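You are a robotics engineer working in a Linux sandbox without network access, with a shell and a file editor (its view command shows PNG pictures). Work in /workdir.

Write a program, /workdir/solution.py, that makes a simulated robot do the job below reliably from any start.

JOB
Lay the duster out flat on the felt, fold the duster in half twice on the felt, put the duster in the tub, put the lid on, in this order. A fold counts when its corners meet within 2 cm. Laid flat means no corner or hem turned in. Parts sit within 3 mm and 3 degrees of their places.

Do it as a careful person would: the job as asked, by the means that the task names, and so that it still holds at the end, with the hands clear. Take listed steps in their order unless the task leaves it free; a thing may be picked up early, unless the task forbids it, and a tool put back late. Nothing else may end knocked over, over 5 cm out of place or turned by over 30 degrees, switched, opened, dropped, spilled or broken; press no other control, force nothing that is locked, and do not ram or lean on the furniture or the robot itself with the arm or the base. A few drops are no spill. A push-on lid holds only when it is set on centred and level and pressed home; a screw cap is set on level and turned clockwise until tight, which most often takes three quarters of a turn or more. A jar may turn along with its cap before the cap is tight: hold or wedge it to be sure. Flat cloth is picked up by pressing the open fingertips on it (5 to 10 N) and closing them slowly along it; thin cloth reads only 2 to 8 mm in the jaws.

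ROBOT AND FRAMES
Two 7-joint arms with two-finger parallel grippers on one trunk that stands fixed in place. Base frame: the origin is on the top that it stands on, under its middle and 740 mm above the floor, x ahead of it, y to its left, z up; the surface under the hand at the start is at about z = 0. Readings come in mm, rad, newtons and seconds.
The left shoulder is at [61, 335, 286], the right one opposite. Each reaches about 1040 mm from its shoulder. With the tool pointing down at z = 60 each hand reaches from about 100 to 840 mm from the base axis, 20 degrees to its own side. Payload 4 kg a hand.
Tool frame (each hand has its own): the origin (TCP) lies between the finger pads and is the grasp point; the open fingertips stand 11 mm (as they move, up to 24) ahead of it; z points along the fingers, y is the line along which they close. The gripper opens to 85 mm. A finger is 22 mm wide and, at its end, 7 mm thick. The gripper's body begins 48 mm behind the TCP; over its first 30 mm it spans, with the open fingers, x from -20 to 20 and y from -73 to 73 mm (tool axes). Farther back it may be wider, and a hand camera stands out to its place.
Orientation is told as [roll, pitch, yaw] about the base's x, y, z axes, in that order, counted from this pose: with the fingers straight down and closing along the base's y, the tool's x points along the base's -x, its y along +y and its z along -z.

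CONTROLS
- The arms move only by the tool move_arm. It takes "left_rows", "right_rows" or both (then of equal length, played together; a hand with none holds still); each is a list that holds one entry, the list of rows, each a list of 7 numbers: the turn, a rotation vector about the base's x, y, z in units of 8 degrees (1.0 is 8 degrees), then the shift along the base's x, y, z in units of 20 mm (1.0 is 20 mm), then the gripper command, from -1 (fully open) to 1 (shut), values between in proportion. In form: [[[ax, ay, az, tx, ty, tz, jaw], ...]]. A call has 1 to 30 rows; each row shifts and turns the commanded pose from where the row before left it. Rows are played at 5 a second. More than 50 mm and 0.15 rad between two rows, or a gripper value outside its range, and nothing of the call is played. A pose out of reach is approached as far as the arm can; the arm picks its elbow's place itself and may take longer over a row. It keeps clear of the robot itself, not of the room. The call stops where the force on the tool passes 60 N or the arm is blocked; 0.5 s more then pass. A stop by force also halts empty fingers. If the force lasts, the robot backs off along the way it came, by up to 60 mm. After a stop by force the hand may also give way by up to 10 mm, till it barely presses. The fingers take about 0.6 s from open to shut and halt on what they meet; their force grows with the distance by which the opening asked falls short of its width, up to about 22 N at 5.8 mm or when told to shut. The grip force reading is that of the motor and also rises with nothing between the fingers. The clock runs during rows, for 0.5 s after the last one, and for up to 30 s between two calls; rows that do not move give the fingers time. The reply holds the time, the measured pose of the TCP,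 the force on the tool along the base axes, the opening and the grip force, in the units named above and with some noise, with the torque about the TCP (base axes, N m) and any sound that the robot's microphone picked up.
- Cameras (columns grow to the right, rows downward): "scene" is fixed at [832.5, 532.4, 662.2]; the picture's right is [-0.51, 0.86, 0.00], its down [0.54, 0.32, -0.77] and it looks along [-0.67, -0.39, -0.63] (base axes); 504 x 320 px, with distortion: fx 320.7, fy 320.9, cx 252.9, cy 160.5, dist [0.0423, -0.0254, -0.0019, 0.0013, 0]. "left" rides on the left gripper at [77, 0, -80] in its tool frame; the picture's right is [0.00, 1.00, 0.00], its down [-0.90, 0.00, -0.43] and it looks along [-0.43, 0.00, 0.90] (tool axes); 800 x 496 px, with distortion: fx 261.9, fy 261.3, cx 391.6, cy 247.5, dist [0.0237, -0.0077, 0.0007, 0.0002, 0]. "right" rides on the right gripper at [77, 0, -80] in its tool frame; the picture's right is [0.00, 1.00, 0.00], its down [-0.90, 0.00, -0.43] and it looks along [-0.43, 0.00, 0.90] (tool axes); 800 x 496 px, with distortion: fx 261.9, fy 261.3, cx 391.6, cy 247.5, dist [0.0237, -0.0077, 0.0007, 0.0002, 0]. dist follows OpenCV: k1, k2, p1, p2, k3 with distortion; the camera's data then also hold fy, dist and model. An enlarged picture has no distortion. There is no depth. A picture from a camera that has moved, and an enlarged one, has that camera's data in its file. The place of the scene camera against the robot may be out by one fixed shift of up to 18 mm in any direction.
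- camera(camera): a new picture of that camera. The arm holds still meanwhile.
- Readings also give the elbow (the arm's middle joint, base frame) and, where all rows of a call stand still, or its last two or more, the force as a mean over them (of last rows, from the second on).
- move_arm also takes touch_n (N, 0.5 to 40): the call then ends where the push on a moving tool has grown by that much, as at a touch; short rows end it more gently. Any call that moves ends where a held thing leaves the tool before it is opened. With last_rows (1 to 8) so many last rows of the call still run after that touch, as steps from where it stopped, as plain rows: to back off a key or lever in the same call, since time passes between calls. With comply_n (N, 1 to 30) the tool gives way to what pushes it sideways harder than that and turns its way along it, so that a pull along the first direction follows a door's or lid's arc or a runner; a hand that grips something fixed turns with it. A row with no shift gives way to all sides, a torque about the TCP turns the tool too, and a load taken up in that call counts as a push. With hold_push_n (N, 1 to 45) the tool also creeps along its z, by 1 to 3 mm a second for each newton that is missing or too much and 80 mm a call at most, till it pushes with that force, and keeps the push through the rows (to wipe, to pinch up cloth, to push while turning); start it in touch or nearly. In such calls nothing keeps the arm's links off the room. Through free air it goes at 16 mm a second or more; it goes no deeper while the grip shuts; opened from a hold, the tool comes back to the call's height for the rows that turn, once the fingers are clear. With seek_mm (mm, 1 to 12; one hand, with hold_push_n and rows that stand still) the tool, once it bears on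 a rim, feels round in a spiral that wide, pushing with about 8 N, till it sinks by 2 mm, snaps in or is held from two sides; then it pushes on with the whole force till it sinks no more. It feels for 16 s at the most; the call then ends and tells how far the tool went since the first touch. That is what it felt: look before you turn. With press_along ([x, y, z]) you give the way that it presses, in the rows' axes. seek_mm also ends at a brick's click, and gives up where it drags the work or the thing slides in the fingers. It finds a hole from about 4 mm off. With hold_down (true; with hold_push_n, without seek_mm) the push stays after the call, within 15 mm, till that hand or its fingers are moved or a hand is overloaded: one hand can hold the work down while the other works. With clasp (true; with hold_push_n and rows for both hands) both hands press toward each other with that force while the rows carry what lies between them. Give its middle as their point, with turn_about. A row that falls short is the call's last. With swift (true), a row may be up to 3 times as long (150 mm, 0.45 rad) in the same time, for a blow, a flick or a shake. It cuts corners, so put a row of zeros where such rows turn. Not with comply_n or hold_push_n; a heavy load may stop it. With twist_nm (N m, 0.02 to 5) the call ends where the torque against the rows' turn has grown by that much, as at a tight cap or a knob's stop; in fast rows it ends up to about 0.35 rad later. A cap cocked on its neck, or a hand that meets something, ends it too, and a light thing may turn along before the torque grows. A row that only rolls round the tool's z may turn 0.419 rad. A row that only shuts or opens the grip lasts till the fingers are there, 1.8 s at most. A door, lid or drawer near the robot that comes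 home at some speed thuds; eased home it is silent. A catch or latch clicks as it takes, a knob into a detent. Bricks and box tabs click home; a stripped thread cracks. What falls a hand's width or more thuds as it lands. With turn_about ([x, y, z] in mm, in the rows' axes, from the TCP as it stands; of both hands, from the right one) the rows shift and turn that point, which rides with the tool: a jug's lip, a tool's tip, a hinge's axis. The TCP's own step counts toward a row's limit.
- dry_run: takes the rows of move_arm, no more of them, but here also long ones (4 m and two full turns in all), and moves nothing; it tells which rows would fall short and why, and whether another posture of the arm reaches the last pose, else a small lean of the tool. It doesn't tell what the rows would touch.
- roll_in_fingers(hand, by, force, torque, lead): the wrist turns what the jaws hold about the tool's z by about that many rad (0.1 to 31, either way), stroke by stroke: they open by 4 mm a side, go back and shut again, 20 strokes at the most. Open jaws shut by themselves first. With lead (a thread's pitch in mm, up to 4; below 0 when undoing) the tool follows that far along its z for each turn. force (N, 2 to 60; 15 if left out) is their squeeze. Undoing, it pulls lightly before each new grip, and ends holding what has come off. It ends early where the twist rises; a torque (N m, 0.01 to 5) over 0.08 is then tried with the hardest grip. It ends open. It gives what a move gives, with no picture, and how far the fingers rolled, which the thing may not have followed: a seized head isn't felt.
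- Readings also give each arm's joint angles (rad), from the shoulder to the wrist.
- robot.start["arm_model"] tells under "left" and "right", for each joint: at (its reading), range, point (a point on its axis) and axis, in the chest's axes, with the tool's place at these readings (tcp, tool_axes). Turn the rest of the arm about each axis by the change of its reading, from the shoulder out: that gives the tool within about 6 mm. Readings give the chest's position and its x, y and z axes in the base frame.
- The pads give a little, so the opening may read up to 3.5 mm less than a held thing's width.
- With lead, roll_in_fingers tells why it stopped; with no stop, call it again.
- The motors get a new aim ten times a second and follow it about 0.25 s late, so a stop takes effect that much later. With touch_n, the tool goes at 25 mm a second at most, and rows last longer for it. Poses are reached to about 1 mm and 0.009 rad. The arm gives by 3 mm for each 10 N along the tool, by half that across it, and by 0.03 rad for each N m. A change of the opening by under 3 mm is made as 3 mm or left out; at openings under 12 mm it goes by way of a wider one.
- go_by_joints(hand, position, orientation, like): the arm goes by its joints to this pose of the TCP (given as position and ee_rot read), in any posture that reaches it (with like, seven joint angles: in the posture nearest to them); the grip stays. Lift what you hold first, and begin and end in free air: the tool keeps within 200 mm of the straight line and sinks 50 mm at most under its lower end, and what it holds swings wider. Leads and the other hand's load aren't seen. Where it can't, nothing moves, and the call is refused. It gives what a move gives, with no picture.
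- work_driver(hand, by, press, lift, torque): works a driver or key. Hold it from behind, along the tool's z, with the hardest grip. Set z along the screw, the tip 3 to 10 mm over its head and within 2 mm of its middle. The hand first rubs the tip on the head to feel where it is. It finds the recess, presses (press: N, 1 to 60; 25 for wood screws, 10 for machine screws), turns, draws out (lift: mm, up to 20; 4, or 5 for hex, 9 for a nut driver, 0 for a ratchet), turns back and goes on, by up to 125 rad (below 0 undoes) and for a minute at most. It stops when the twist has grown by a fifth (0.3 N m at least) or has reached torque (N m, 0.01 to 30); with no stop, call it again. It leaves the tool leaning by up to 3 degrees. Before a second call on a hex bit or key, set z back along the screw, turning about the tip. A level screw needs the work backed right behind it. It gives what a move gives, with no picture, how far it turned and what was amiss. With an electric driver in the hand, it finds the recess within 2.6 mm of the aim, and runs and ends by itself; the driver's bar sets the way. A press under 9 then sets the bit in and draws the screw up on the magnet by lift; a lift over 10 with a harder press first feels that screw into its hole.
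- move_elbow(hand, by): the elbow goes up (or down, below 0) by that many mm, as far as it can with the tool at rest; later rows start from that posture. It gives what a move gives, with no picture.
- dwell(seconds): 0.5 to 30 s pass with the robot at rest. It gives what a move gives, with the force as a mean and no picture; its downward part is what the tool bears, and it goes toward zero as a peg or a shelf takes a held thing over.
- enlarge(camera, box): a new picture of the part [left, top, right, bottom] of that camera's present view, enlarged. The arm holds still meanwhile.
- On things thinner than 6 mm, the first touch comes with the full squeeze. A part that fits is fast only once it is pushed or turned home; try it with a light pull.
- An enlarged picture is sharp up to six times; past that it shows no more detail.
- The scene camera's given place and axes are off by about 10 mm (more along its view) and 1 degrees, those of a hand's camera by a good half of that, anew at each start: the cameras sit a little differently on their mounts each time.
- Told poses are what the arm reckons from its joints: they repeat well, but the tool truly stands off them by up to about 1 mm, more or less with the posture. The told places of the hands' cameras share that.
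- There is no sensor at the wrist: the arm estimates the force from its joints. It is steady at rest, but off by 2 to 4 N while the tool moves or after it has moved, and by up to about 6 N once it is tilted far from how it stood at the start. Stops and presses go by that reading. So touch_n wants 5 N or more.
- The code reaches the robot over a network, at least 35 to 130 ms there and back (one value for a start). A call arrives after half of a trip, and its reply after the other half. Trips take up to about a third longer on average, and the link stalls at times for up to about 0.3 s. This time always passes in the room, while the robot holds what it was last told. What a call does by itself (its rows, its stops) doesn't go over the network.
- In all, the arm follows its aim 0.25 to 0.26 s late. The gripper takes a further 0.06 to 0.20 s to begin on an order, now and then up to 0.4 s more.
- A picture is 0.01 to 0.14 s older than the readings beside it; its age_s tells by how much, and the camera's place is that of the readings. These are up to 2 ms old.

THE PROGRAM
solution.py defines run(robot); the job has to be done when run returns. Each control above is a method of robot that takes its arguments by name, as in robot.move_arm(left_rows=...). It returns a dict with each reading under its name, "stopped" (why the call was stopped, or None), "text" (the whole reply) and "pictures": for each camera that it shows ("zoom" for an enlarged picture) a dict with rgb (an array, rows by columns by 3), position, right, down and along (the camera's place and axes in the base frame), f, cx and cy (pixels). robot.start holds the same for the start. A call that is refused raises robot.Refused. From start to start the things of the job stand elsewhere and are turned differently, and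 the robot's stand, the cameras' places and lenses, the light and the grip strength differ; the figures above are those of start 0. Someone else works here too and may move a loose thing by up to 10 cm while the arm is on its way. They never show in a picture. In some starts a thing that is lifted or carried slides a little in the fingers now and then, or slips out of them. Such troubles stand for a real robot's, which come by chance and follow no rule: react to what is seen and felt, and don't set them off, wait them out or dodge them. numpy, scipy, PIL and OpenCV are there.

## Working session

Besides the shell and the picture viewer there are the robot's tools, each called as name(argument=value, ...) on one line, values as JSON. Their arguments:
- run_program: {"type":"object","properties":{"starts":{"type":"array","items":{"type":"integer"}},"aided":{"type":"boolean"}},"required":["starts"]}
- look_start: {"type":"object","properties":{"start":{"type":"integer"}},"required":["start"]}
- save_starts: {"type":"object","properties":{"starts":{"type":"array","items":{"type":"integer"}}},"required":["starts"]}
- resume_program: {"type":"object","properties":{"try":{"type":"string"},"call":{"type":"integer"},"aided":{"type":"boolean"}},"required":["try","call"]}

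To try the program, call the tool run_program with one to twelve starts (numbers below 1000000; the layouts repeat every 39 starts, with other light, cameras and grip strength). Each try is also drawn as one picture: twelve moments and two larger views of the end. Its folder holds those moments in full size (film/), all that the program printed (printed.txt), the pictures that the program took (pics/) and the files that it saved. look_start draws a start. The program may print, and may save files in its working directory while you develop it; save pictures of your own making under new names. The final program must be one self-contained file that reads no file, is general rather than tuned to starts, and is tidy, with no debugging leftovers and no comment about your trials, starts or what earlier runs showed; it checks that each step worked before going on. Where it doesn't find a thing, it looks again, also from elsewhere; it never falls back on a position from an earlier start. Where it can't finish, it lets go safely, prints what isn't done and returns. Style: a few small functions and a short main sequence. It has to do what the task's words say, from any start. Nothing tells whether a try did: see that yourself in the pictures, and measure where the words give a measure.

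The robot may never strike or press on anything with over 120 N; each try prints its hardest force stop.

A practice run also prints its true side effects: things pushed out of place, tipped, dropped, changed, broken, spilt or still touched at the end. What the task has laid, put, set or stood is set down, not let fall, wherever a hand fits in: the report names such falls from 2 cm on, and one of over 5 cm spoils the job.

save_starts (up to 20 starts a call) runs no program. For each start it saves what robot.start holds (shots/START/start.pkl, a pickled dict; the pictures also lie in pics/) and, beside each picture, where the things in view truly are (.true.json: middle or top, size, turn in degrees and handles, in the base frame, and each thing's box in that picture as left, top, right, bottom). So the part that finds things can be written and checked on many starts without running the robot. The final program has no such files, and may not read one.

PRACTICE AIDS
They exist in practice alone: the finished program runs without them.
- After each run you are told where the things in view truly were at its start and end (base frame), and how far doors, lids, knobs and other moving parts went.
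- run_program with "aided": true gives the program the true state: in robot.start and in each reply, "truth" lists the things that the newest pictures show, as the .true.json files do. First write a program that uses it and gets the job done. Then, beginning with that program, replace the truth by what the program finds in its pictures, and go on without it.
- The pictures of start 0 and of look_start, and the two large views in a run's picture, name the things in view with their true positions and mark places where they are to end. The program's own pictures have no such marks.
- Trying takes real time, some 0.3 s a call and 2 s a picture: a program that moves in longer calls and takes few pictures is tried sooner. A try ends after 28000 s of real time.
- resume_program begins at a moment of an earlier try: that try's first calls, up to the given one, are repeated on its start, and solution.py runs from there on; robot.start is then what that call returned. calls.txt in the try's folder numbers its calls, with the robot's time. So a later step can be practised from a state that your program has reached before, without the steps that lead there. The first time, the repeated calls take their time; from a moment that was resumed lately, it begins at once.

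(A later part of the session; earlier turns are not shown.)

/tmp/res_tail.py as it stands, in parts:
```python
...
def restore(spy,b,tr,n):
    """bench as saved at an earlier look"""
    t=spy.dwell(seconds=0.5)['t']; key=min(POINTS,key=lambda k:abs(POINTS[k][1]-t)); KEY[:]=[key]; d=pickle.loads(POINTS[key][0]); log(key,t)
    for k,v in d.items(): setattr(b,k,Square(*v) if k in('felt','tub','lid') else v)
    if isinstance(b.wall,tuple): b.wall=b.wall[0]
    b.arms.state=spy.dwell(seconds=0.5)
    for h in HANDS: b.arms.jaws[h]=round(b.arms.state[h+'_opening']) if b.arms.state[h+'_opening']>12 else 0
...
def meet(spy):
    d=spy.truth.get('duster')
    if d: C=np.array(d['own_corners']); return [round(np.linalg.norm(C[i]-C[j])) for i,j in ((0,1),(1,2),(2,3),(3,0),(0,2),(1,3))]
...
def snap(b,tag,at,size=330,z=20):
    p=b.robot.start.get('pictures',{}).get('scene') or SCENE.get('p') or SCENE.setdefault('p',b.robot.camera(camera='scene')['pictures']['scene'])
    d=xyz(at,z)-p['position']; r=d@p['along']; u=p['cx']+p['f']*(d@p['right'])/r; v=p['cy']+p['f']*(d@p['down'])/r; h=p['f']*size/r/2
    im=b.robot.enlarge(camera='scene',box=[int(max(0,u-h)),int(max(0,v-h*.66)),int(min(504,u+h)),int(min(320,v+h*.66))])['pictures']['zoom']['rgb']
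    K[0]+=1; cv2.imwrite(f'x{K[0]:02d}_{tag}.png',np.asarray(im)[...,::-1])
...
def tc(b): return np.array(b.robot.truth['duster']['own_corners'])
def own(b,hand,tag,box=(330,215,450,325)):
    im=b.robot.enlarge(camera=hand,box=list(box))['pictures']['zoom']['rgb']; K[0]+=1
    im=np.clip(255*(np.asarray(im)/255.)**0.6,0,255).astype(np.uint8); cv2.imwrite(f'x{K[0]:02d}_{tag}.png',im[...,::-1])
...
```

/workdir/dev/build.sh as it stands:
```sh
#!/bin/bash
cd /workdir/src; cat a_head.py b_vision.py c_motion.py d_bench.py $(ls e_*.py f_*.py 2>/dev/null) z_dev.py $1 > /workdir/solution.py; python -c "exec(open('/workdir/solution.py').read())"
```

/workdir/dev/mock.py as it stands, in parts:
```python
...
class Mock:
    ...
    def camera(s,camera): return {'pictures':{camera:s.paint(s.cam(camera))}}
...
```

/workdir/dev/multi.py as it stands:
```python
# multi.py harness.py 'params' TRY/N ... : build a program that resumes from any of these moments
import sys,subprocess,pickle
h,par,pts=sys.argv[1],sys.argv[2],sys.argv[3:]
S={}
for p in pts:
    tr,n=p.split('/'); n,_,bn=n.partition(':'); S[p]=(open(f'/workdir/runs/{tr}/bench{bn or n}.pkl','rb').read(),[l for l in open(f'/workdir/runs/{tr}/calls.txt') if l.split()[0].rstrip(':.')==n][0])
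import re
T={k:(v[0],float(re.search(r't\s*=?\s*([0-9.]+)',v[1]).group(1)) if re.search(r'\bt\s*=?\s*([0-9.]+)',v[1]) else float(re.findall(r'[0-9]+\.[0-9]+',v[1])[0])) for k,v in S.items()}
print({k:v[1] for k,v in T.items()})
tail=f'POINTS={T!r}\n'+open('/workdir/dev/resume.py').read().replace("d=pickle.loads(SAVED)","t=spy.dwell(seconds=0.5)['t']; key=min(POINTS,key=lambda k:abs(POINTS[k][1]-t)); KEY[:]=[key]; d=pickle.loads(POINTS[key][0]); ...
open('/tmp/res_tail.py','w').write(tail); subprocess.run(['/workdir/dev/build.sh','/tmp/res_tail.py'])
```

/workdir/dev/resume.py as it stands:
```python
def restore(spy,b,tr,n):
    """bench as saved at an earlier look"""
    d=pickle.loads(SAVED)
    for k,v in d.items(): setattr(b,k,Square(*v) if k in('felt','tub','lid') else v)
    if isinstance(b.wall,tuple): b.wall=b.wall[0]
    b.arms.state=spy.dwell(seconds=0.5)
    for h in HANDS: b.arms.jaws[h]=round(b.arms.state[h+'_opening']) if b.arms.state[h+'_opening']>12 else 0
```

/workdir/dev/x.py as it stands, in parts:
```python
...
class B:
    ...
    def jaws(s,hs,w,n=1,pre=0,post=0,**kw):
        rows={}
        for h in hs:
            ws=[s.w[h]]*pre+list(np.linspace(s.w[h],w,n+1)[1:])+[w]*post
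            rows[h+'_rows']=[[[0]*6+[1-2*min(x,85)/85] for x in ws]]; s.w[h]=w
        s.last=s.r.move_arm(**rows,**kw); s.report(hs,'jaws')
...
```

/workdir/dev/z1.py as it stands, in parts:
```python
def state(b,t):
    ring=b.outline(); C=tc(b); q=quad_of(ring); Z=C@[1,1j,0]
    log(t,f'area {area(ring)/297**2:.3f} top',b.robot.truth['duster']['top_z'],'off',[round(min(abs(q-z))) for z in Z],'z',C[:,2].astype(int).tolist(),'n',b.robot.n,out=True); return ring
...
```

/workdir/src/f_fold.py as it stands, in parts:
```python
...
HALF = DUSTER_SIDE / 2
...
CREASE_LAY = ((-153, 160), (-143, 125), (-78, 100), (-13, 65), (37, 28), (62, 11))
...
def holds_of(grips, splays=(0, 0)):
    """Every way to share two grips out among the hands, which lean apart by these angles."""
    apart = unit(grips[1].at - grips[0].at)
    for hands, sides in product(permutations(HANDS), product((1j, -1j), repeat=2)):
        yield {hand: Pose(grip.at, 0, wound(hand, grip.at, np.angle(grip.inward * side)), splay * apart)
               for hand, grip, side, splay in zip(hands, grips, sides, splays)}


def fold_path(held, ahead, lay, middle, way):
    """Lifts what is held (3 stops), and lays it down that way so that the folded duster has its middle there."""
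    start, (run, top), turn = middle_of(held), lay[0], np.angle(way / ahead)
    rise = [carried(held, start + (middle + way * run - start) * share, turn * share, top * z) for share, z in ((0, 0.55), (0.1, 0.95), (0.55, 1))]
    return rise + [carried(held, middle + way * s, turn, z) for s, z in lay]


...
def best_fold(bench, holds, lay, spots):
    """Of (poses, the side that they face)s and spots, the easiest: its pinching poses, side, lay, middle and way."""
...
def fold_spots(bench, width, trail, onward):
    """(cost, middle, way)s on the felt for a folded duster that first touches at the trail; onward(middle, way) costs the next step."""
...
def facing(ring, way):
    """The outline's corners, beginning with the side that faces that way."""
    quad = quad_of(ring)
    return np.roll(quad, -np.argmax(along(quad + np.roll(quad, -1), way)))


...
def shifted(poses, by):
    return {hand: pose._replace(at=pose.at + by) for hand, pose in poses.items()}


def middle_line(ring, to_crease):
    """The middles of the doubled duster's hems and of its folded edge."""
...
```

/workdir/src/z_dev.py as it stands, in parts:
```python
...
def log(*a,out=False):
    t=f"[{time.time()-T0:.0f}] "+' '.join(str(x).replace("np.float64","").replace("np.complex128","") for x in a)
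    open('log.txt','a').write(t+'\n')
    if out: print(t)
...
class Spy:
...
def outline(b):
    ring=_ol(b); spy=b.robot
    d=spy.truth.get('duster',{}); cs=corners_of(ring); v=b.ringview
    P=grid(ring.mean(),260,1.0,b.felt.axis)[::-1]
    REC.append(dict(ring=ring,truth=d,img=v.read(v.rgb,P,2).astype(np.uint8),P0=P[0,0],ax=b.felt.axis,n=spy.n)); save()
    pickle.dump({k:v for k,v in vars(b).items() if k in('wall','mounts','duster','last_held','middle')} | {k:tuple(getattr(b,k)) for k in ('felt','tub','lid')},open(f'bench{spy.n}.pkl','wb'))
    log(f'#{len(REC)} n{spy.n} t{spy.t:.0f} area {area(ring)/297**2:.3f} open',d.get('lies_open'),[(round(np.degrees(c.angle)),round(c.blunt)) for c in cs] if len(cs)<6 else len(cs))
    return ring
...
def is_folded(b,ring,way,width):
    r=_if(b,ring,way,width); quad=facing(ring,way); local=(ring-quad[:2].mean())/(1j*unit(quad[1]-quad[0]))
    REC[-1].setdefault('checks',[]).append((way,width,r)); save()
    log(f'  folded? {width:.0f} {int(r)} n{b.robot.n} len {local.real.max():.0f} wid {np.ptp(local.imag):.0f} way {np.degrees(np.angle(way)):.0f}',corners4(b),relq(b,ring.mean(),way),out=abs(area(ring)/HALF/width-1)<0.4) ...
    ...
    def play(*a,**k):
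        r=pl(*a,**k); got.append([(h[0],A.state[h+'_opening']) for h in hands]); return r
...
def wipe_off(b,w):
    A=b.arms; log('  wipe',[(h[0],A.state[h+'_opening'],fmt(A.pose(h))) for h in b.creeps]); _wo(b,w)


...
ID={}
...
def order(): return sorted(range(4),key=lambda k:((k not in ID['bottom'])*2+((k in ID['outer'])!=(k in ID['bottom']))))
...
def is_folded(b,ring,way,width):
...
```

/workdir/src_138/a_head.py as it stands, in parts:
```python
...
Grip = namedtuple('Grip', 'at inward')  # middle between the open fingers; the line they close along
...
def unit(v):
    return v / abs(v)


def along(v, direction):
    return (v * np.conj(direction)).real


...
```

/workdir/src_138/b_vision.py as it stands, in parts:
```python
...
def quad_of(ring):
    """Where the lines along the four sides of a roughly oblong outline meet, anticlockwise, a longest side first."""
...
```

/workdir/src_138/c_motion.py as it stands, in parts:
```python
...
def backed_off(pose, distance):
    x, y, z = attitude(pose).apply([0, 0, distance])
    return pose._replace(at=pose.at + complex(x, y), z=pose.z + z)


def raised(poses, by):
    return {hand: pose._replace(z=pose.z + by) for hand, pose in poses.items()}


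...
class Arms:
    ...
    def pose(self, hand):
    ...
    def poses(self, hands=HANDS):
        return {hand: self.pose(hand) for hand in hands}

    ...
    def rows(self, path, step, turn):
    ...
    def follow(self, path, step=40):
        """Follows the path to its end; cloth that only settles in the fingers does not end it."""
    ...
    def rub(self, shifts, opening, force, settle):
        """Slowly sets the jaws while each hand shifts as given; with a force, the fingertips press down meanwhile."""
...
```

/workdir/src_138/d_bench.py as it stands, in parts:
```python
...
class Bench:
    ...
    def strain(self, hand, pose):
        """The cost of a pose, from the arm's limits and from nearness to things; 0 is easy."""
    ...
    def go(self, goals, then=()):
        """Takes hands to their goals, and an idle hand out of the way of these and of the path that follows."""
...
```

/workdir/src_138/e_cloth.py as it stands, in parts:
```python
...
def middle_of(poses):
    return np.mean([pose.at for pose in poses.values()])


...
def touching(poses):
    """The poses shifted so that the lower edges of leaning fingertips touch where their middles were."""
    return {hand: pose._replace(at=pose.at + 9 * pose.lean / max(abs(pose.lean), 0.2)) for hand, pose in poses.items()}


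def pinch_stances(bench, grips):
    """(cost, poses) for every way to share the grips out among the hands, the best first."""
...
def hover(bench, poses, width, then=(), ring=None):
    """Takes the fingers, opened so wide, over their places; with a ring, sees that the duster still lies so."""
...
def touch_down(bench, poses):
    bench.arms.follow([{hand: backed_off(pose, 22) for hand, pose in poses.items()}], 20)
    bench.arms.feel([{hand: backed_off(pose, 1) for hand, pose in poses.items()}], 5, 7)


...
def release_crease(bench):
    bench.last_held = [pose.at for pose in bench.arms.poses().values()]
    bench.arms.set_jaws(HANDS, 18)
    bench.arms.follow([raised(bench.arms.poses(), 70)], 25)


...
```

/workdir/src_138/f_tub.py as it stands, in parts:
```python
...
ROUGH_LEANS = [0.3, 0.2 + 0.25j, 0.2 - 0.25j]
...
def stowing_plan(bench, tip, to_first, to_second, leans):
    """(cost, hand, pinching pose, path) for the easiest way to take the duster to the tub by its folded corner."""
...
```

resume_program(try="138_start119", call=87, aided=true)

```text
start 119: the program ran to its end; ended at 282 s after 46 calls; force stops 0; side effects: none; picture: runs/143_start119/film.png
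truly, at the start (base frame, mm): duster middle [199.0, 77.0, 17.0], its own corners [[311.0, 62.0, 5.0], [261.0, -10.0, 6.0], [125.0, 131.0, 1.0], [252.0, 153.0, 4.0]], 29% lying open; felt top [474.0, 276.0, 0.0], turned 45.0 degrees; duster tub top [768.0, 477.0, 4.0], turned 46.0 degrees; tub middle [768.0, 477.0, 25.0], turned 46.0 degrees; tub lid middle [545.0, 630.0, 17.0], turned -54.0 degrees
truly, at the end (base frame, mm): duster middle [408.0, 239.0, 2.0], its own corners [[301.0, 364.0, 1.0], [381.0, 77.0, 1.0], [377.0, 78.0, 1.0], [301.0, 354.0, 6.0]], 51% lying open; felt top [474.0, 276.0, 0.0], turned 45.0 degrees; duster tub top [768.0, 477.0, 4.0], turned 46.0 degrees; tub middle [768.0, 477.0, 25.0], turned 46.0 degrees; tub lid middle [545.0, 630.0, 17.0], turned -54.0 degrees
[7] {'stopped': None, 'text': 'left hand would fall short: row 2, 3, 4, 5, 6, 7, 11, 12, 13, 14 (row 2: joint 4, 6 at its end (1 is at the shoulder); short by 109.0 mm and 0.0 rad; no clear posture reaches the last pose from here)', 'left hand would fall short': 'row 2, 3, 4, 5, 6, 7, 11, 12, 13, 14 (row 2: joint 4, 6 at its end (1 is at the shoulder); short by 109.0 mm and 0.0 rad; no clear posture reaches the last pose from here)', 'pictures': {}}
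[211] end t 282.1 calls 46 [(0.49), (0.5), (0.5), (0.5), (0.5)]
```

```bash
cd /workdir; cut -c1-200 runs/143_start119/log.txt | tail -32
```

```text
[2] 1 LONG dwell 176.6
[2] 138_start119/87 176.6
[6] #1 n5 t180 area 0.495 open 0.51 [(85, 2), (92, 2), (87, 4), (89, 3)]
[7] 6 dry left  row 2: joint 4, 6 at its end (1 is at the shoulder); short b
[7] {'stopped': None, 'text': 'left hand would fall short: row 2, 3, 4, 5, 6, 7, 11, 12, 13, 14 (row 2: joint 4, 6 at its end (1 is at the shoulder); short by 109.0 mm and 0.0 rad; no clear posture re
[17] 10 touch row 5 (left hand): 
[59]   wipe [('l', 1.7, '(330,342,3 y-119 l14)'), ('r', 0.0, '(402,112,2 y-209 l0)')]
[73] hitch: the pinch took nothing ['run', 'test', 'pinch', 'pinch'] 13
[77] #2 n16 t207 area 0.496 open 0.51 [(87, 3), (91, 1), (85, 4), (86, 4)]
[86] 20 touch row 5 (left hand): 
[98]   wipe [('l', 1.7, '(330,338,4 y-118 l14)'), ('r', 0.0, '(401,115,2 y-209 l0)')]
[110] hitch: the pinch took nothing ['run', 'test', 'pinch', 'pinch'] 23
[115] #3 n26 t230 area 0.499 open 0.51 [(87, 4), (90, 2), (91, 1), (84, 5)]
[140]   wipe [('l', 1.9, '(334,337,4 y-118 l13)'), ('r', 0.0, '(402,115,2 y-209 l0)')]
[155] hitch: the pinch took nothing ['run', 'test', 'pinch', 'pinch'] 33
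[160] #4 n36 t252 area 0.500 open 0.51 [(89, 2), (92, 1), (82, 5), (87, 3)]
[168] 40 touch row 5 (left hand): 
[197]   wipe [('l', 0.0, '(322,343,4 y-119 l13)'), ('r', 0.0, '(395,106,2 y-209 l0)')]
[207] hitch: the pinch took nothing ['run', 'test', 'pinch', 'pinch'] 43
[211] #5 n46 t282 area 0.500 open 0.51 [(90, 2), (92, 1), (82, 6), (86, 4)]
[211] end t 282.1 calls 46 [(0.49), (0.5), (0.5), (0.5), (0.5)]
```

```bash
cd /workdir; cat > dev/l2.py <<'EOF'
def longway(ring,b):
    q=quad_of(ring); C=(tc(b)@[1,1j,0]).mean(); ways=[-1j*unit(y-x) for x,y in zip(q,np.roll(q,-1))]
    return max(ways,key=lambda w:along(ring.mean()-C,w))
TESTS=[(36,26,5,.24),(42,36,5,0),(30,24,7,.24),(42,32,5,.24)]
def test(spy,b):
    restore(spy,b,0,0); ring=b.outline(); A=b.arms; way=longway(ring,b)
    for depth,w,F,lean in TESTS:
        q=facing(ring,-way); ins=[unit(unit(q[1]-q[0])+unit(q[3]-q[0])),unit(unit(q[0]-q[1])+unit(q[2]-q[1]))]
        P=pinch_stances(b,[Grip(c+depth*i,i) for c,i in zip(q,ins)])[0][1]
        P={h:p if abs(p.lean)>0.1 or not lean else touching({h:min((p._replace(lean=s*lean*np.exp(1j*p.yaw)) for s in (1,-1)),key=lambda p:b.strain(h,p))})[h] for h,p in P.items()}
        hover(b,P,w)
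        touch_down(b,P); A.rub(dict.fromkeys(P,0),0,F,4); b.creeps=dict.fromkeys(P,0); r0={h:A.state[h+'_opening'] for h in P}
        D=A.poses(); A.play(A.rows([shifted(raised(D,35),way*15),shifted(raised(D,60),way*35)],15,0.14)); spy.camera(camera='scene'); Q=tc(b); Z=Q@[1,1j,0]
        log(depth,w,F,[(h[0],round(abs(P[h].lean),2),r0[h],A.state[h+'_opening'],sorted(int(Q[k,2]) for k in np.argsort(abs(Z-D[h].at))[:2])) for h in P],out=True)
        snap(b,'up',middle_of(D),420)
        A.play(A.rows([shifted(raised(D,35),-way*5),shifted(raised(D,10),-way*5),raised(D,2)],15,0.14)); wipe_off(b,w+4)
        ring=b.outline()
EOF
python dev/multi.py l2.py "" 138_start119/87
```

```text
{'138_start119/87': 175.5}
```

resume_program(try="138_start119", call=87, aided=true)

```text
start 119: the program ran to its end; ended at 311 s after 62 calls; force stops 0; side effects: none; picture: runs/144_start119/film.png
truly, at the start (base frame, mm): duster middle [199.0, 77.0, 17.0], its own corners [[311.0, 62.0, 5.0], [261.0, -10.0, 6.0], [125.0, 131.0, 1.0], [252.0, 153.0, 4.0]], 29% lying open; felt top [474.0, 276.0, 0.0], turned 45.0 degrees; duster tub top [768.0, 477.0, 4.0], turned 46.0 degrees; tub middle [768.0, 477.0, 25.0], turned 46.0 degrees; tub lid middle [545.0, 630.0, 17.0], turned -54.0 degrees
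truly, at the end (base frame, mm): duster middle [380.0, 237.0, 3.0], its own corners [[281.0, 352.0, 2.0], [365.0, 81.0, 1.0], [349.0, 103.0, 1.0], [279.0, 362.0, 1.0]], 51% lying open; felt top [474.0, 276.0, 0.0], turned 45.0 degrees; duster tub top [768.0, 477.0, 4.0], turned 46.0 degrees; tub middle [768.0, 477.0, 25.0], turned 46.0 degrees; tub lid middle [545.0, 630.0, 17.0], turned -54.0 degrees
[25] 36 26 5 [('l', (0.24), 1.7, 1.7, [14, 48]), ('r', (0.24), 0.0, 0.0, [1, 3])]
[71] 42 36 5 [('l', (0.24), 1.9, 1.9, [8, 49]), ('r', (0.0), 0.0, 0.0, [1, 3])]
[123] 30 24 7 [('l', (0.36), 1.9, 1.9, [6, 49]), ('r', (0.24), 0.0, 0.0, [1, 1])]
[181] 42 32 5 [('l', (0.24), 1.2, 1.2, [8, 24]), ('r', (0.24), 1.7, 1.7, [1, 50])]
[210] end t 311.2 calls 62 [(0.49), (0.5), (0.5), (0.49), (0.5)]
```

```bash
cd /workdir; cat > dev/l3.py <<'EOF'
def longway(ring,b):
    q=quad_of(ring); C=(tc(b)@[1,1j,0]).mean(); ways=[-1j*unit(y-x) for x,y in zip(q,np.roll(q,-1))]
    return max(ways,key=lambda w:along(ring.mean()-C,w))
PR=dict(w=34,bite=22,tilt=0.07,splay=0.45,shift=0,fw=44,F=8,snap=1,rise=0,fshift=0)
def crease_holds(hems, fold):
    across = unit(fold - hems)
    grips = [Grip(hems + (PR['bite']-PR['w']/2) * across, across), Grip(fold - 8 * across, 1j * across)]
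    return list(product(holds_of(grips, (0, -0.22)), (1j * across, -1j * across)))
def test(spy,b):
    restore(spy,b,0,0); ring=b.outline(); A=b.arms; to_crease=longway(ring,b)
    hems, fold = middle_line(ring, to_crease); across=unit(fold-hems)
    def to_first(way): return 1j * way * np.sign(along(1j * way, across) or 1)
    def onward(middle, way): return stowing_plan(b, middle + 72 * (way + to_first(way)), to_first(way), way, ROUGH_LEANS)[0]
    P, ahead, lay, middle, way = best_fold(b, crease_holds(hems, fold), CREASE_LAY, fold_spots(b, HALF + 30, -140, onward))
    H,F=P; P={H:P[H]._replace(at=P[H].at-PR['shift']*ahead,lean=P[H].lean+PR['tilt']*across),F:P[F]._replace(at=P[F].at-PR['fshift']*ahead)}
    ac=across*way/ahead; Q0=tc(b); Z0=Q0@[1,1j,0]
    ID['bottom']=[k for k in range(4) if along(Z0[k]-hems,ahead)>0]; ID['outer']=[max(ks,key=lambda k:Q0[k][2]) for ks in (ID['bottom'],[k for k in range(4) if k not in ID['bottom']])]
    def st(tag,w,a,pic=1):
        if pic and PR['snap']: snap(b,tag,middle_of(A.poses())-way*20+22-28j,300,min(A.pose(H).z/2,60)); own(b,H,tag,(250,150,550,400))
        else: spy.camera(camera='scene')
        Q=tc(b); Z=Q@[1,1j,0]; p=A.pose(H)
        log(f'{tag:8s}',spy.n,' '.join(f'({along(p.at-Z[k],w):4.0f},{along(Z[k]-p.at,a):3.0f},{Q[k,2]:3.0f})' for k in order()),'max',max(meet(spy)),[A.state[h+'_opening'] for h in (H,F)],'z',round(p.z),out=True)
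    A.jaws.update({H:PR['w'],F:PR['fw']}); b.go({h:backed_off(p,70) for h,p in P.items()}); st('before',ahead,across,0)
    touch_down(b,P); A.rub({H:across*(PR['w']/2-2),F:ahead*(PR['fw']/2-2)},0,PR['F'],6)
    A.follow([raised(A.poses(),7)]*2,4); st('pinched',ahead,across)
    held={h:p._replace(at=A.pose(h).at) for h,p in P.items()}
    held[H]=held[H]._replace(lean=held[H].lean+PR['splay']*across,at=held[H].at-across*PR['rise'])
    path=fold_path(held,ahead,lay,middle,way)
    A.follow(path[:4],25); st('hang',way,ac)
    A.follow(path[4:],20); st('end',way,ac)
    release_crease(b); b.duster=middle; ring=b.outline(); ID['creases']=[ac,way]; is_folded(b,ring,way,148.5); snap(b,'free',middle+22-28j,260)
EOF
python dev/multi.py l3.py "" 138_start119/87
```

```text
{'138_start119/87': 175.5}
```

resume_program(try="138_start119", call=87, aided=true)

```text
start 119: the program ran to its end; ended at 210 s after 29 calls; force stops 0; side effects: none; picture: runs/145_start119/film.png
truly, at the start (base frame, mm): duster middle [199.0, 77.0, 17.0], its own corners [[311.0, 62.0, 5.0], [261.0, -10.0, 6.0], [125.0, 131.0, 1.0], [252.0, 153.0, 4.0]], 29% lying open; felt top [474.0, 276.0, 0.0], turned 45.0 degrees; duster tub top [768.0, 477.0, 4.0], turned 46.0 degrees; tub middle [768.0, 477.0, 25.0], turned 46.0 degrees; tub lid middle [545.0, 630.0, 17.0], turned -54.0 degrees
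truly, at the end (base frame, mm): duster middle [385.0, 322.0, 10.0], its own corners [[385.0, 258.0, 1.0], [457.0, 246.0, 1.0], [389.0, 217.0, 6.0], [345.0, 231.0, 1.0]], 29% lying open; felt top [474.0, 276.0, 0.0], turned 45.0 degrees; duster tub top [768.0, 477.0, 4.0], turned 46.0 degrees; tub middle [768.0, 477.0, 25.0], turned 46.0 degrees; tub lid middle [545.0, 630.0, 17.0], turned -54.0 degrees
[14] before   8 (-139, -6,  9) (-148, -5,  1) ( 147, -7,  1) ( 147, -1,  1) max 295 [33.6, 44.9] z 70
[49] pinched  15 (-138,-23,  8) (-147,-21,  1) ( 143, 18,  3) ( 143, 21,  1) max 293 [5.3, 1.7] z 5
[71] hang     18 ( -36,-17, 38) ( -72, 24,  2) (  27,-18, 32) (  14, 48,  1) max 111 [1.7, 1.7] z 159
[98] end      21 (  97,-16,  1) ( 107, 31,  1) ( 137,  5,  8) ( 166, 72,  1) max 112 [1.7, 1.7] z 11
[116]   folded? 148 0 n26 len 192 wid 178 way 135 [73, 74, 46, 48, 41, 113] [(-9, -104), (33, -45), (59, -76), (80, -35)]
[116]   packet 0 sNone SPREAD 113 [(-30, 39), (-20, -8), (11, 18), (39, -50)]
[119] end t 208.9 calls 29 [(0.49), (0.28)]
```

```bash
cd /workdir; wc src/*; cat src/a_head.py src/b_vision.py
```

```text
   65   360  2371 src/a_head.py
  212  1474 10931 src/b_vision.py
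  201  1378 10306 src/c_motion.py
  229  1372 11785 src/d_bench.py
  415  2686 20859 src/e_cloth.py
  231  1821 12996 src/f_fold.py
  270  1861 14124 src/f_tub.py
  192   747 10708 src/z_dev.py
 1815 11699 94080 total
"""Spread the duster on the felt, fold it twice, put it in the tub and put the lid on.

Places and directions on the table are complex numbers (x + iy, mm, base frame); angles are in rad.
"""
from collections import namedtuple
from contextlib import suppress
from itertools import permutations, product

import cv2
import numpy as np
from scipy.ndimage import gaussian_filter1d, maximum_filter1d
from scipy.optimize import least_squares
from scipy.spatial.transform import Rotation

Square = namedtuple('Square', 'at axis side')
Kind = namedtuple('Kind', 'name side top edge_colour')  # edge_colour: RGB mix that rises on leaving it
Pose = namedtuple('Pose', 'at z yaw lean')  # of the shut fingertips; lean points the way they slant
Grip = namedtuple('Grip', 'at inward')  # middle between the open fingers; the line they close along
Corner = namedtuple('Corner', 'at inward angle blunt index')
Lay = namedtuple('Lay', 'length run behind spots')  # what hangs; how far it is drawn; hands to its middle; (cost, middle, way)s
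Move = namedtuple('Move', 'grips ahead lay')  # ahead points from the cloth to the side that it is held by

FELT = Kind('felt', 420, 0, (1, 0, -1))
TUB = Kind('tub', 190, 50, (0, 0, -1))
FULL_TUB = TUB._replace(name='tub with the duster')
LID = Kind('lid', 192, 10, (2, -2, 0))
SEATED_LID = LID._replace(top=53)
DUSTER_SIDE = 297
FELT_TO_WALL = 540
PATIENCE = 2400  # seconds for the work on the duster
QUARTERS = 1j ** np.arange(4)

HANDS = ('left', 'right')
OTHER = {'left': 'right', 'right': 'left'}
SHOULDER = {'left': 61 + 335j, 'right': 61 - 335j}
SHOULDER_Z, UPPER_ARM, FOREARM, WRIST_TO_TIP, TCP_TO_TIP, OPEN = 286, 421, 314, 333, 24, 85
MAST = -12 + 0j


class Hitch(Exception):
    """A step went wrong in a way that another try may mend."""


def unit(v):
    return v / abs(v)


def along(v, direction):
    return (v * np.conj(direction)).real


def xyz(at, z):
    return np.stack(np.broadcast_arrays(np.real(at), np.imag(at), z), -1).astype(float)


def grid(centre, half, step, axis=1):
    line = np.arange(-half, half + step / 2, step)
    return centre + axis * (line[None, :] + 1j * line[:, None])


def outside(square, points):
    """How far the points lie outside the square; below zero inside it."""
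    local = (points - square.at) / square.axis
    return np.maximum(abs(local.real), abs(local.imag)) - square.side / 2


# ---------------------------------------------------------------- pictures

class View:
    """A picture with its camera's geometry; `mount` corrects the camera's told place and axes."""

    def __init__(self, picture, mount=np.zeros(6)):
        self.picture, self.mount = picture, mount
        self.rgb = np.asarray(picture['rgb'], np.float32)
        self.red, self.blue, self.light = tones(self.rgb)
        self.wood = (abs(self.red) < 0.08) & (abs(self.blue) < 0.1) & (self.light > -0.35)
        self.warm = ((self.red > -0.13) | (self.rgb[..., 0] > 240)) & (self.red < 0.15) & (self.light > -1.6)

    def frame(self, mount):
        told = np.array([self.picture[k] for k in ('right', 'down', 'along')], float)
        axes = Rotation.from_rotvec(mount[3:] / 1000).as_matrix() @ told
        return np.array(self.picture['position']) + mount[:3] @ told, axes

    def eye(self):
        """The place on the table under the camera, and the camera's height."""
        x, y, z = self.frame(self.mount)[0]
        return complex(x, y), z

    def rays(self, points, z):
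        place, axes = self.frame(self.mount)
        return (xyz(points, z) - place) @ axes.T

    def landing(self, rays, z, mount):
        place, axes = self.frame(mount)
        ways = rays @ axes
        hits = place + ways * ((z - place[2]) / ways[:, 2])[:, None]
        return hits[:, 0] + 1j * hits[:, 1]

    def read(self, image, points, z):
        """The image's values at these points of the level plane z; zero where they are not in view."""
        lens, rays = self.picture, self.rays(points, z)
        x, y = (rays[..., i] / np.maximum(rays[..., 2], 1) for i in (0, 1))
        k1, k2, p1, p2 = lens.get('dist', np.zeros(5))[:4]
        r2 = x * x + y * y
        radial = 1 + k1 * r2 + k2 * r2 * r2
        u = lens['cx'] + lens['f'] * (x * radial + 2 * p1 * x * y + p2 * (r2 + 2 * x * x))
        v = lens['cy'] + lens.get('fy', lens['f']) * (y * radial + 2 * p2 * x * y + p1 * (r2 + 2 * y * y))
        u[r2 > 3.5] = -9
        return cv2.remap(np.float32(image), np.float32(u), np.float32(v), cv2.INTER_LINEAR)

    def shows(self, kind):
        """Which pixels have that thing's colour."""
        if kind.name == 'lid':
            return self.red < -0.35
        grey = (abs(self.red + 0.19) < 0.08) & (abs(self.blue - 0.36) < 0.14)
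        if kind is FELT:
            return grey & (abs(self.light + 0.5) < 0.4)
        return grey & (self.light > 0) | (kind is FULL_TUB) & self.warm & (self.blue < -0.16)


def tones(rgb):
    """Log redness, blueness and lightness of each pixel, counted from those of the wooden top."""
    log = np.log(cv2.GaussianBlur(rgb, (0, 0), 0.7) + 4)
    tone = np.dstack([log[..., 0] - log[..., 1], log[..., 2] - log[..., 1], log[..., 1]])
    sample, wood = tone[::4, ::4].reshape(-1, 3), np.array([0.19, -0.37, 5.1])
    for spread in (0.15, 0.1, 0.07):
        like = sample[(abs(sample - wood) < [spread, spread, 0.4]).all(1)]
        if len(like) > 100:
            wood = np.median(like, 0)
    return np.moveaxis(tone - wood.astype(np.float32), -1, 0)


def search(views, kind, around, radius):
    """The square of that kind that fits the views best, to some mm, or None."""
    step = 6
    points = grid(around, radius + kind.side * 0.7, step)
    votes = sum(view.read(view.shows(kind) - (1.0 * view.wood if kind is FELT else 0.5 * ~view.shows(kind)), points, kind.top)
                for view in views)
    size, box = len(points), round(kind.side / step) | 1
    middle, found = (size - 1) / 2, []
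    for degrees in range(0, 90, 2):
        turned = cv2.warpAffine(votes, cv2.getRotationMatrix2D((middle, middle), degrees, 1), (size, size))
        inner, outer = (cv2.boxFilter(turned, -1, (n, n), normalize=False, borderType=cv2.BORDER_CONSTANT)
                        for n in (box, box + 8))
        _, score, _, (col, row) = cv2.minMaxLoc(2 * inner - outer)
        axis = np.exp(1j * np.radians(degrees))
        found.append((score, Square(around + axis * step * complex(col - middle, row - middle), axis, kind.side)))
    score, square = max(found, key=lambda entry: entry[0])
    return square if score > 0.3 * box * box else None


def edge_rays(view, kind, square, span):
    """Camera rays to the colour edges near the square's sides, and the side that each belongs to."""
    offsets = np.arange(-span - 2, span + 2.1, 0.5)
    sides = np.repeat(QUARTERS, 40)
    feet = square.side * (0.5 + 1j * np.tile(np.linspace(-0.46, 0.46, 40), 4))
    points = square.at + square.axis * sides[:, None] * (feet[:, None] + offsets)
    profile = view.read(view.rgb @ np.float32(kind.edge_colour), points, kind.top)
    in_view = view.read(view.light > -1.2, points, kind.top)[:, :len(offsets) // 2 + 4].min(1) > 0.9
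    slope = gaussian_filter1d(profile, 1.5, axis=1, order=1)
    rows, peak = np.arange(len(feet)), slope[:, 3:-3].argmax(1) + 3
    before, top, after = (slope[rows, peak + k] for k in (-1, 0, 1))
    shift = 0.5 * np.clip((before - after) / np.minimum(2 * (before - 2 * top + after), -1e-6), -1, 1)
    good = in_view & (top > 3)
    return view.rays(points[rows, peak] + square.axis * sides * shift, kind.top)[good], sides[good]


def refine(views, kind, square, calibrate=False):
    """Fits the square to its edges: with its apparent size, or else with the camera's mount. None if unseen."""
    for span in (16, 7, 3):
        edges = [edge_rays(view, kind, square, span) for view in views]

        def misses(x):
            mount = x[3:] if calibrate else views[0].mount
            side = kind.side if calibrate else x[3]
            gaps = [along(view.landing(rays, kind.top, mount) - complex(*x[:2]), sides * np.exp(1j * x[2])) - side / 2
                    for view, (rays, sides) in zip(views, edges)]
            softened = np.arcsinh(np.concatenate(gaps) * 9 / span) * span / 9
            return np.r_[softened, x[3:] / 8 if calibrate else (side - kind.side) / 20]

        start = [square.at.real, square.at.imag, np.angle(square.axis), *(views[0].mount if calibrate else [square.side])]
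        fit = least_squares(misses, start, x_scale='jac')
        square = Square(complex(*fit.x[:2]), np.exp(1j * fit.x[2]), kind.side if calibrate else fit.x[3])
        for view in views if calibrate else ():
            view.mount = fit.x[3:]
    return square if (abs(fit.fun) < 0.6).sum() > 50 * len(views) else None


def locate(view, kind, around, radius):
    """The square of that kind near that place, as exactly as the view shows it, or None."""
    rough = search([view], kind, around, radius)
    return rough and (refine([view], kind, rough) or rough)


def strayed(view, kind, square):
    """Whether the view shows much of that thing beside the place where it should be."""
    points = grid(square.at, kind.side / 2 + 100, 5, square.axis)
    seen = view.read(view.shows(kind), points, 0) * view.read(view.shows(kind), points, kind.top)
    return seen[outside(square, points) > 12].sum() * 5 ** 2 > 1000


def duster_ring(views, around, radius, step, felt, tub):
    """The duster's outline on the table as points 2 mm apart, anticlockwise, or None."""
    points = grid(around, radius, step)
    limit = np.where(outside(felt, points) < -3 * step, 0.03, -0.16)
    mask = np.zeros(points.shape, bool)
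    for view in views:
        mask |= (view.read(view.blue, points, 2) < limit) & (view.read(view.warm, points, 2) > 0.5)
    if tub:
        mask &= outside(tub, points) > 0
    return ring_of(mask, points, step)


def ring_of(mask, points, step):
    """The outline of the largest patch in a mask over these points."""
    mask = cv2.morphologyEx(np.uint8(mask), cv2.MORPH_OPEN, np.ones((2, 2) if step > 3 else (3, 3)))
    contours = cv2.findContours(mask, cv2.RETR_EXTERNAL, cv2.CHAIN_APPROX_NONE)[0]
    contour = max(contours, key=cv2.contourArea, default=None)
    if contour is None or cv2.contourArea(contour) * step ** 2 < 3000:
        return None
    ring = gaussian_filter1d(points[contour[:, 0, 1], contour[:, 0, 0]], 1, mode='wrap')
    ring = ring if area(ring) > 0 else ring[::-1]
    way = np.cumsum(abs(ring - np.roll(ring, 1)))
    return np.interp(np.arange(0, way[-1], 2), way, ring, period=way[-1])


def area(ring):
    return (np.conj(ring) * np.roll(ring, -1)).imag.sum() / 2


def corners_of(ring):
    """The outline's jutting corners in their order; blunt is how much of the tip is missing."""
    turn = np.angle((np.roll(ring, -12) - ring) / (ring - np.roll(ring, 12)))
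    corners = []
    for index in np.flatnonzero((turn > 0.5) & (turn == maximum_filter1d(turn, 19, mode='wrap'))):
        near = np.roll(ring, -index)
        before, after = near[-13:-5].mean(), near[6:14].mean()
        back, forth = unit(near[-23:-15].mean() - before), unit(near[16:24].mean() - after)
        angle = np.angle(back / forth) % (2 * np.pi)
        if 0.2 < angle < 2.7:
            inward = unit(back + forth)
            tip = min(near[np.arange(-8, 9)], key=lambda point: along(point, inward))
            corners.append(Corner(tip, inward, angle, along(tip - crossing(before, back, after, forth), inward), index))
    return corners


def sides_of(ring, corners):
    """(corner, next corner, how far the outline between them strays from straight) all round."""
    for a, b in zip(corners, corners[1:] + corners[:1]):
        if a is not b:
            points = np.roll(ring, -a.index)[:(b.index - a.index) % len(ring)]
            yield a, b, abs(along(points - a.at, 1j * unit(b.at - a.at))).max()


def quad_of(ring):
    """Where the lines along the four sides of a roughly oblong outline meet, anticlockwise, a longest side first."""
    box = cv2.boxPoints(cv2.minAreaRect(np.float32(np.c_[ring.real, ring.imag]))) @ [1, 1j]
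    ends = sorted(np.argmin(abs(ring - corner)) for corner in box)
    lines = []
    for first, last in zip(ends, ends[1:] + [ends[0] + len(ring)]):
        stretch = np.take(ring, np.linspace(first, last + 1, 40).astype(int), mode='wrap')
        lines.append((stretch[5:20].mean(), stretch[20:35].mean() - stretch[5:20].mean()))
    quad = np.array([crossing(*lines[k - 1], *lines[k]) for k in range(4)])
    return np.roll(quad, -np.argmax(abs(np.roll(quad, -1) - quad)))


def crossing(point, way, other_point, other_way):
    return point + way * along(other_point - point, 1j * other_way) / (along(way, 1j * other_way) or 1e-9)


def still_there(view, ring, slack):
    """Whether the duster's outline, where the view looks down on it steeply, is still where the ring has it."""
    outward, (foot, height) = -1j * unit(np.roll(ring, -3) - np.roll(ring, 3)), view.eye()
    points = ring + outward * np.array([[-slack], [slack]])
    inner, outer = view.read(view.blue < -0.16, points, 2) > 0.5
    clear = (view.read(view.light > -1, points, 2).min(0) > 0.9) & (abs(ring - foot) < 1.1 * height)
    return ((~inner | outer) & clear).sum() <= 0.3 * clear.sum() + 5
```

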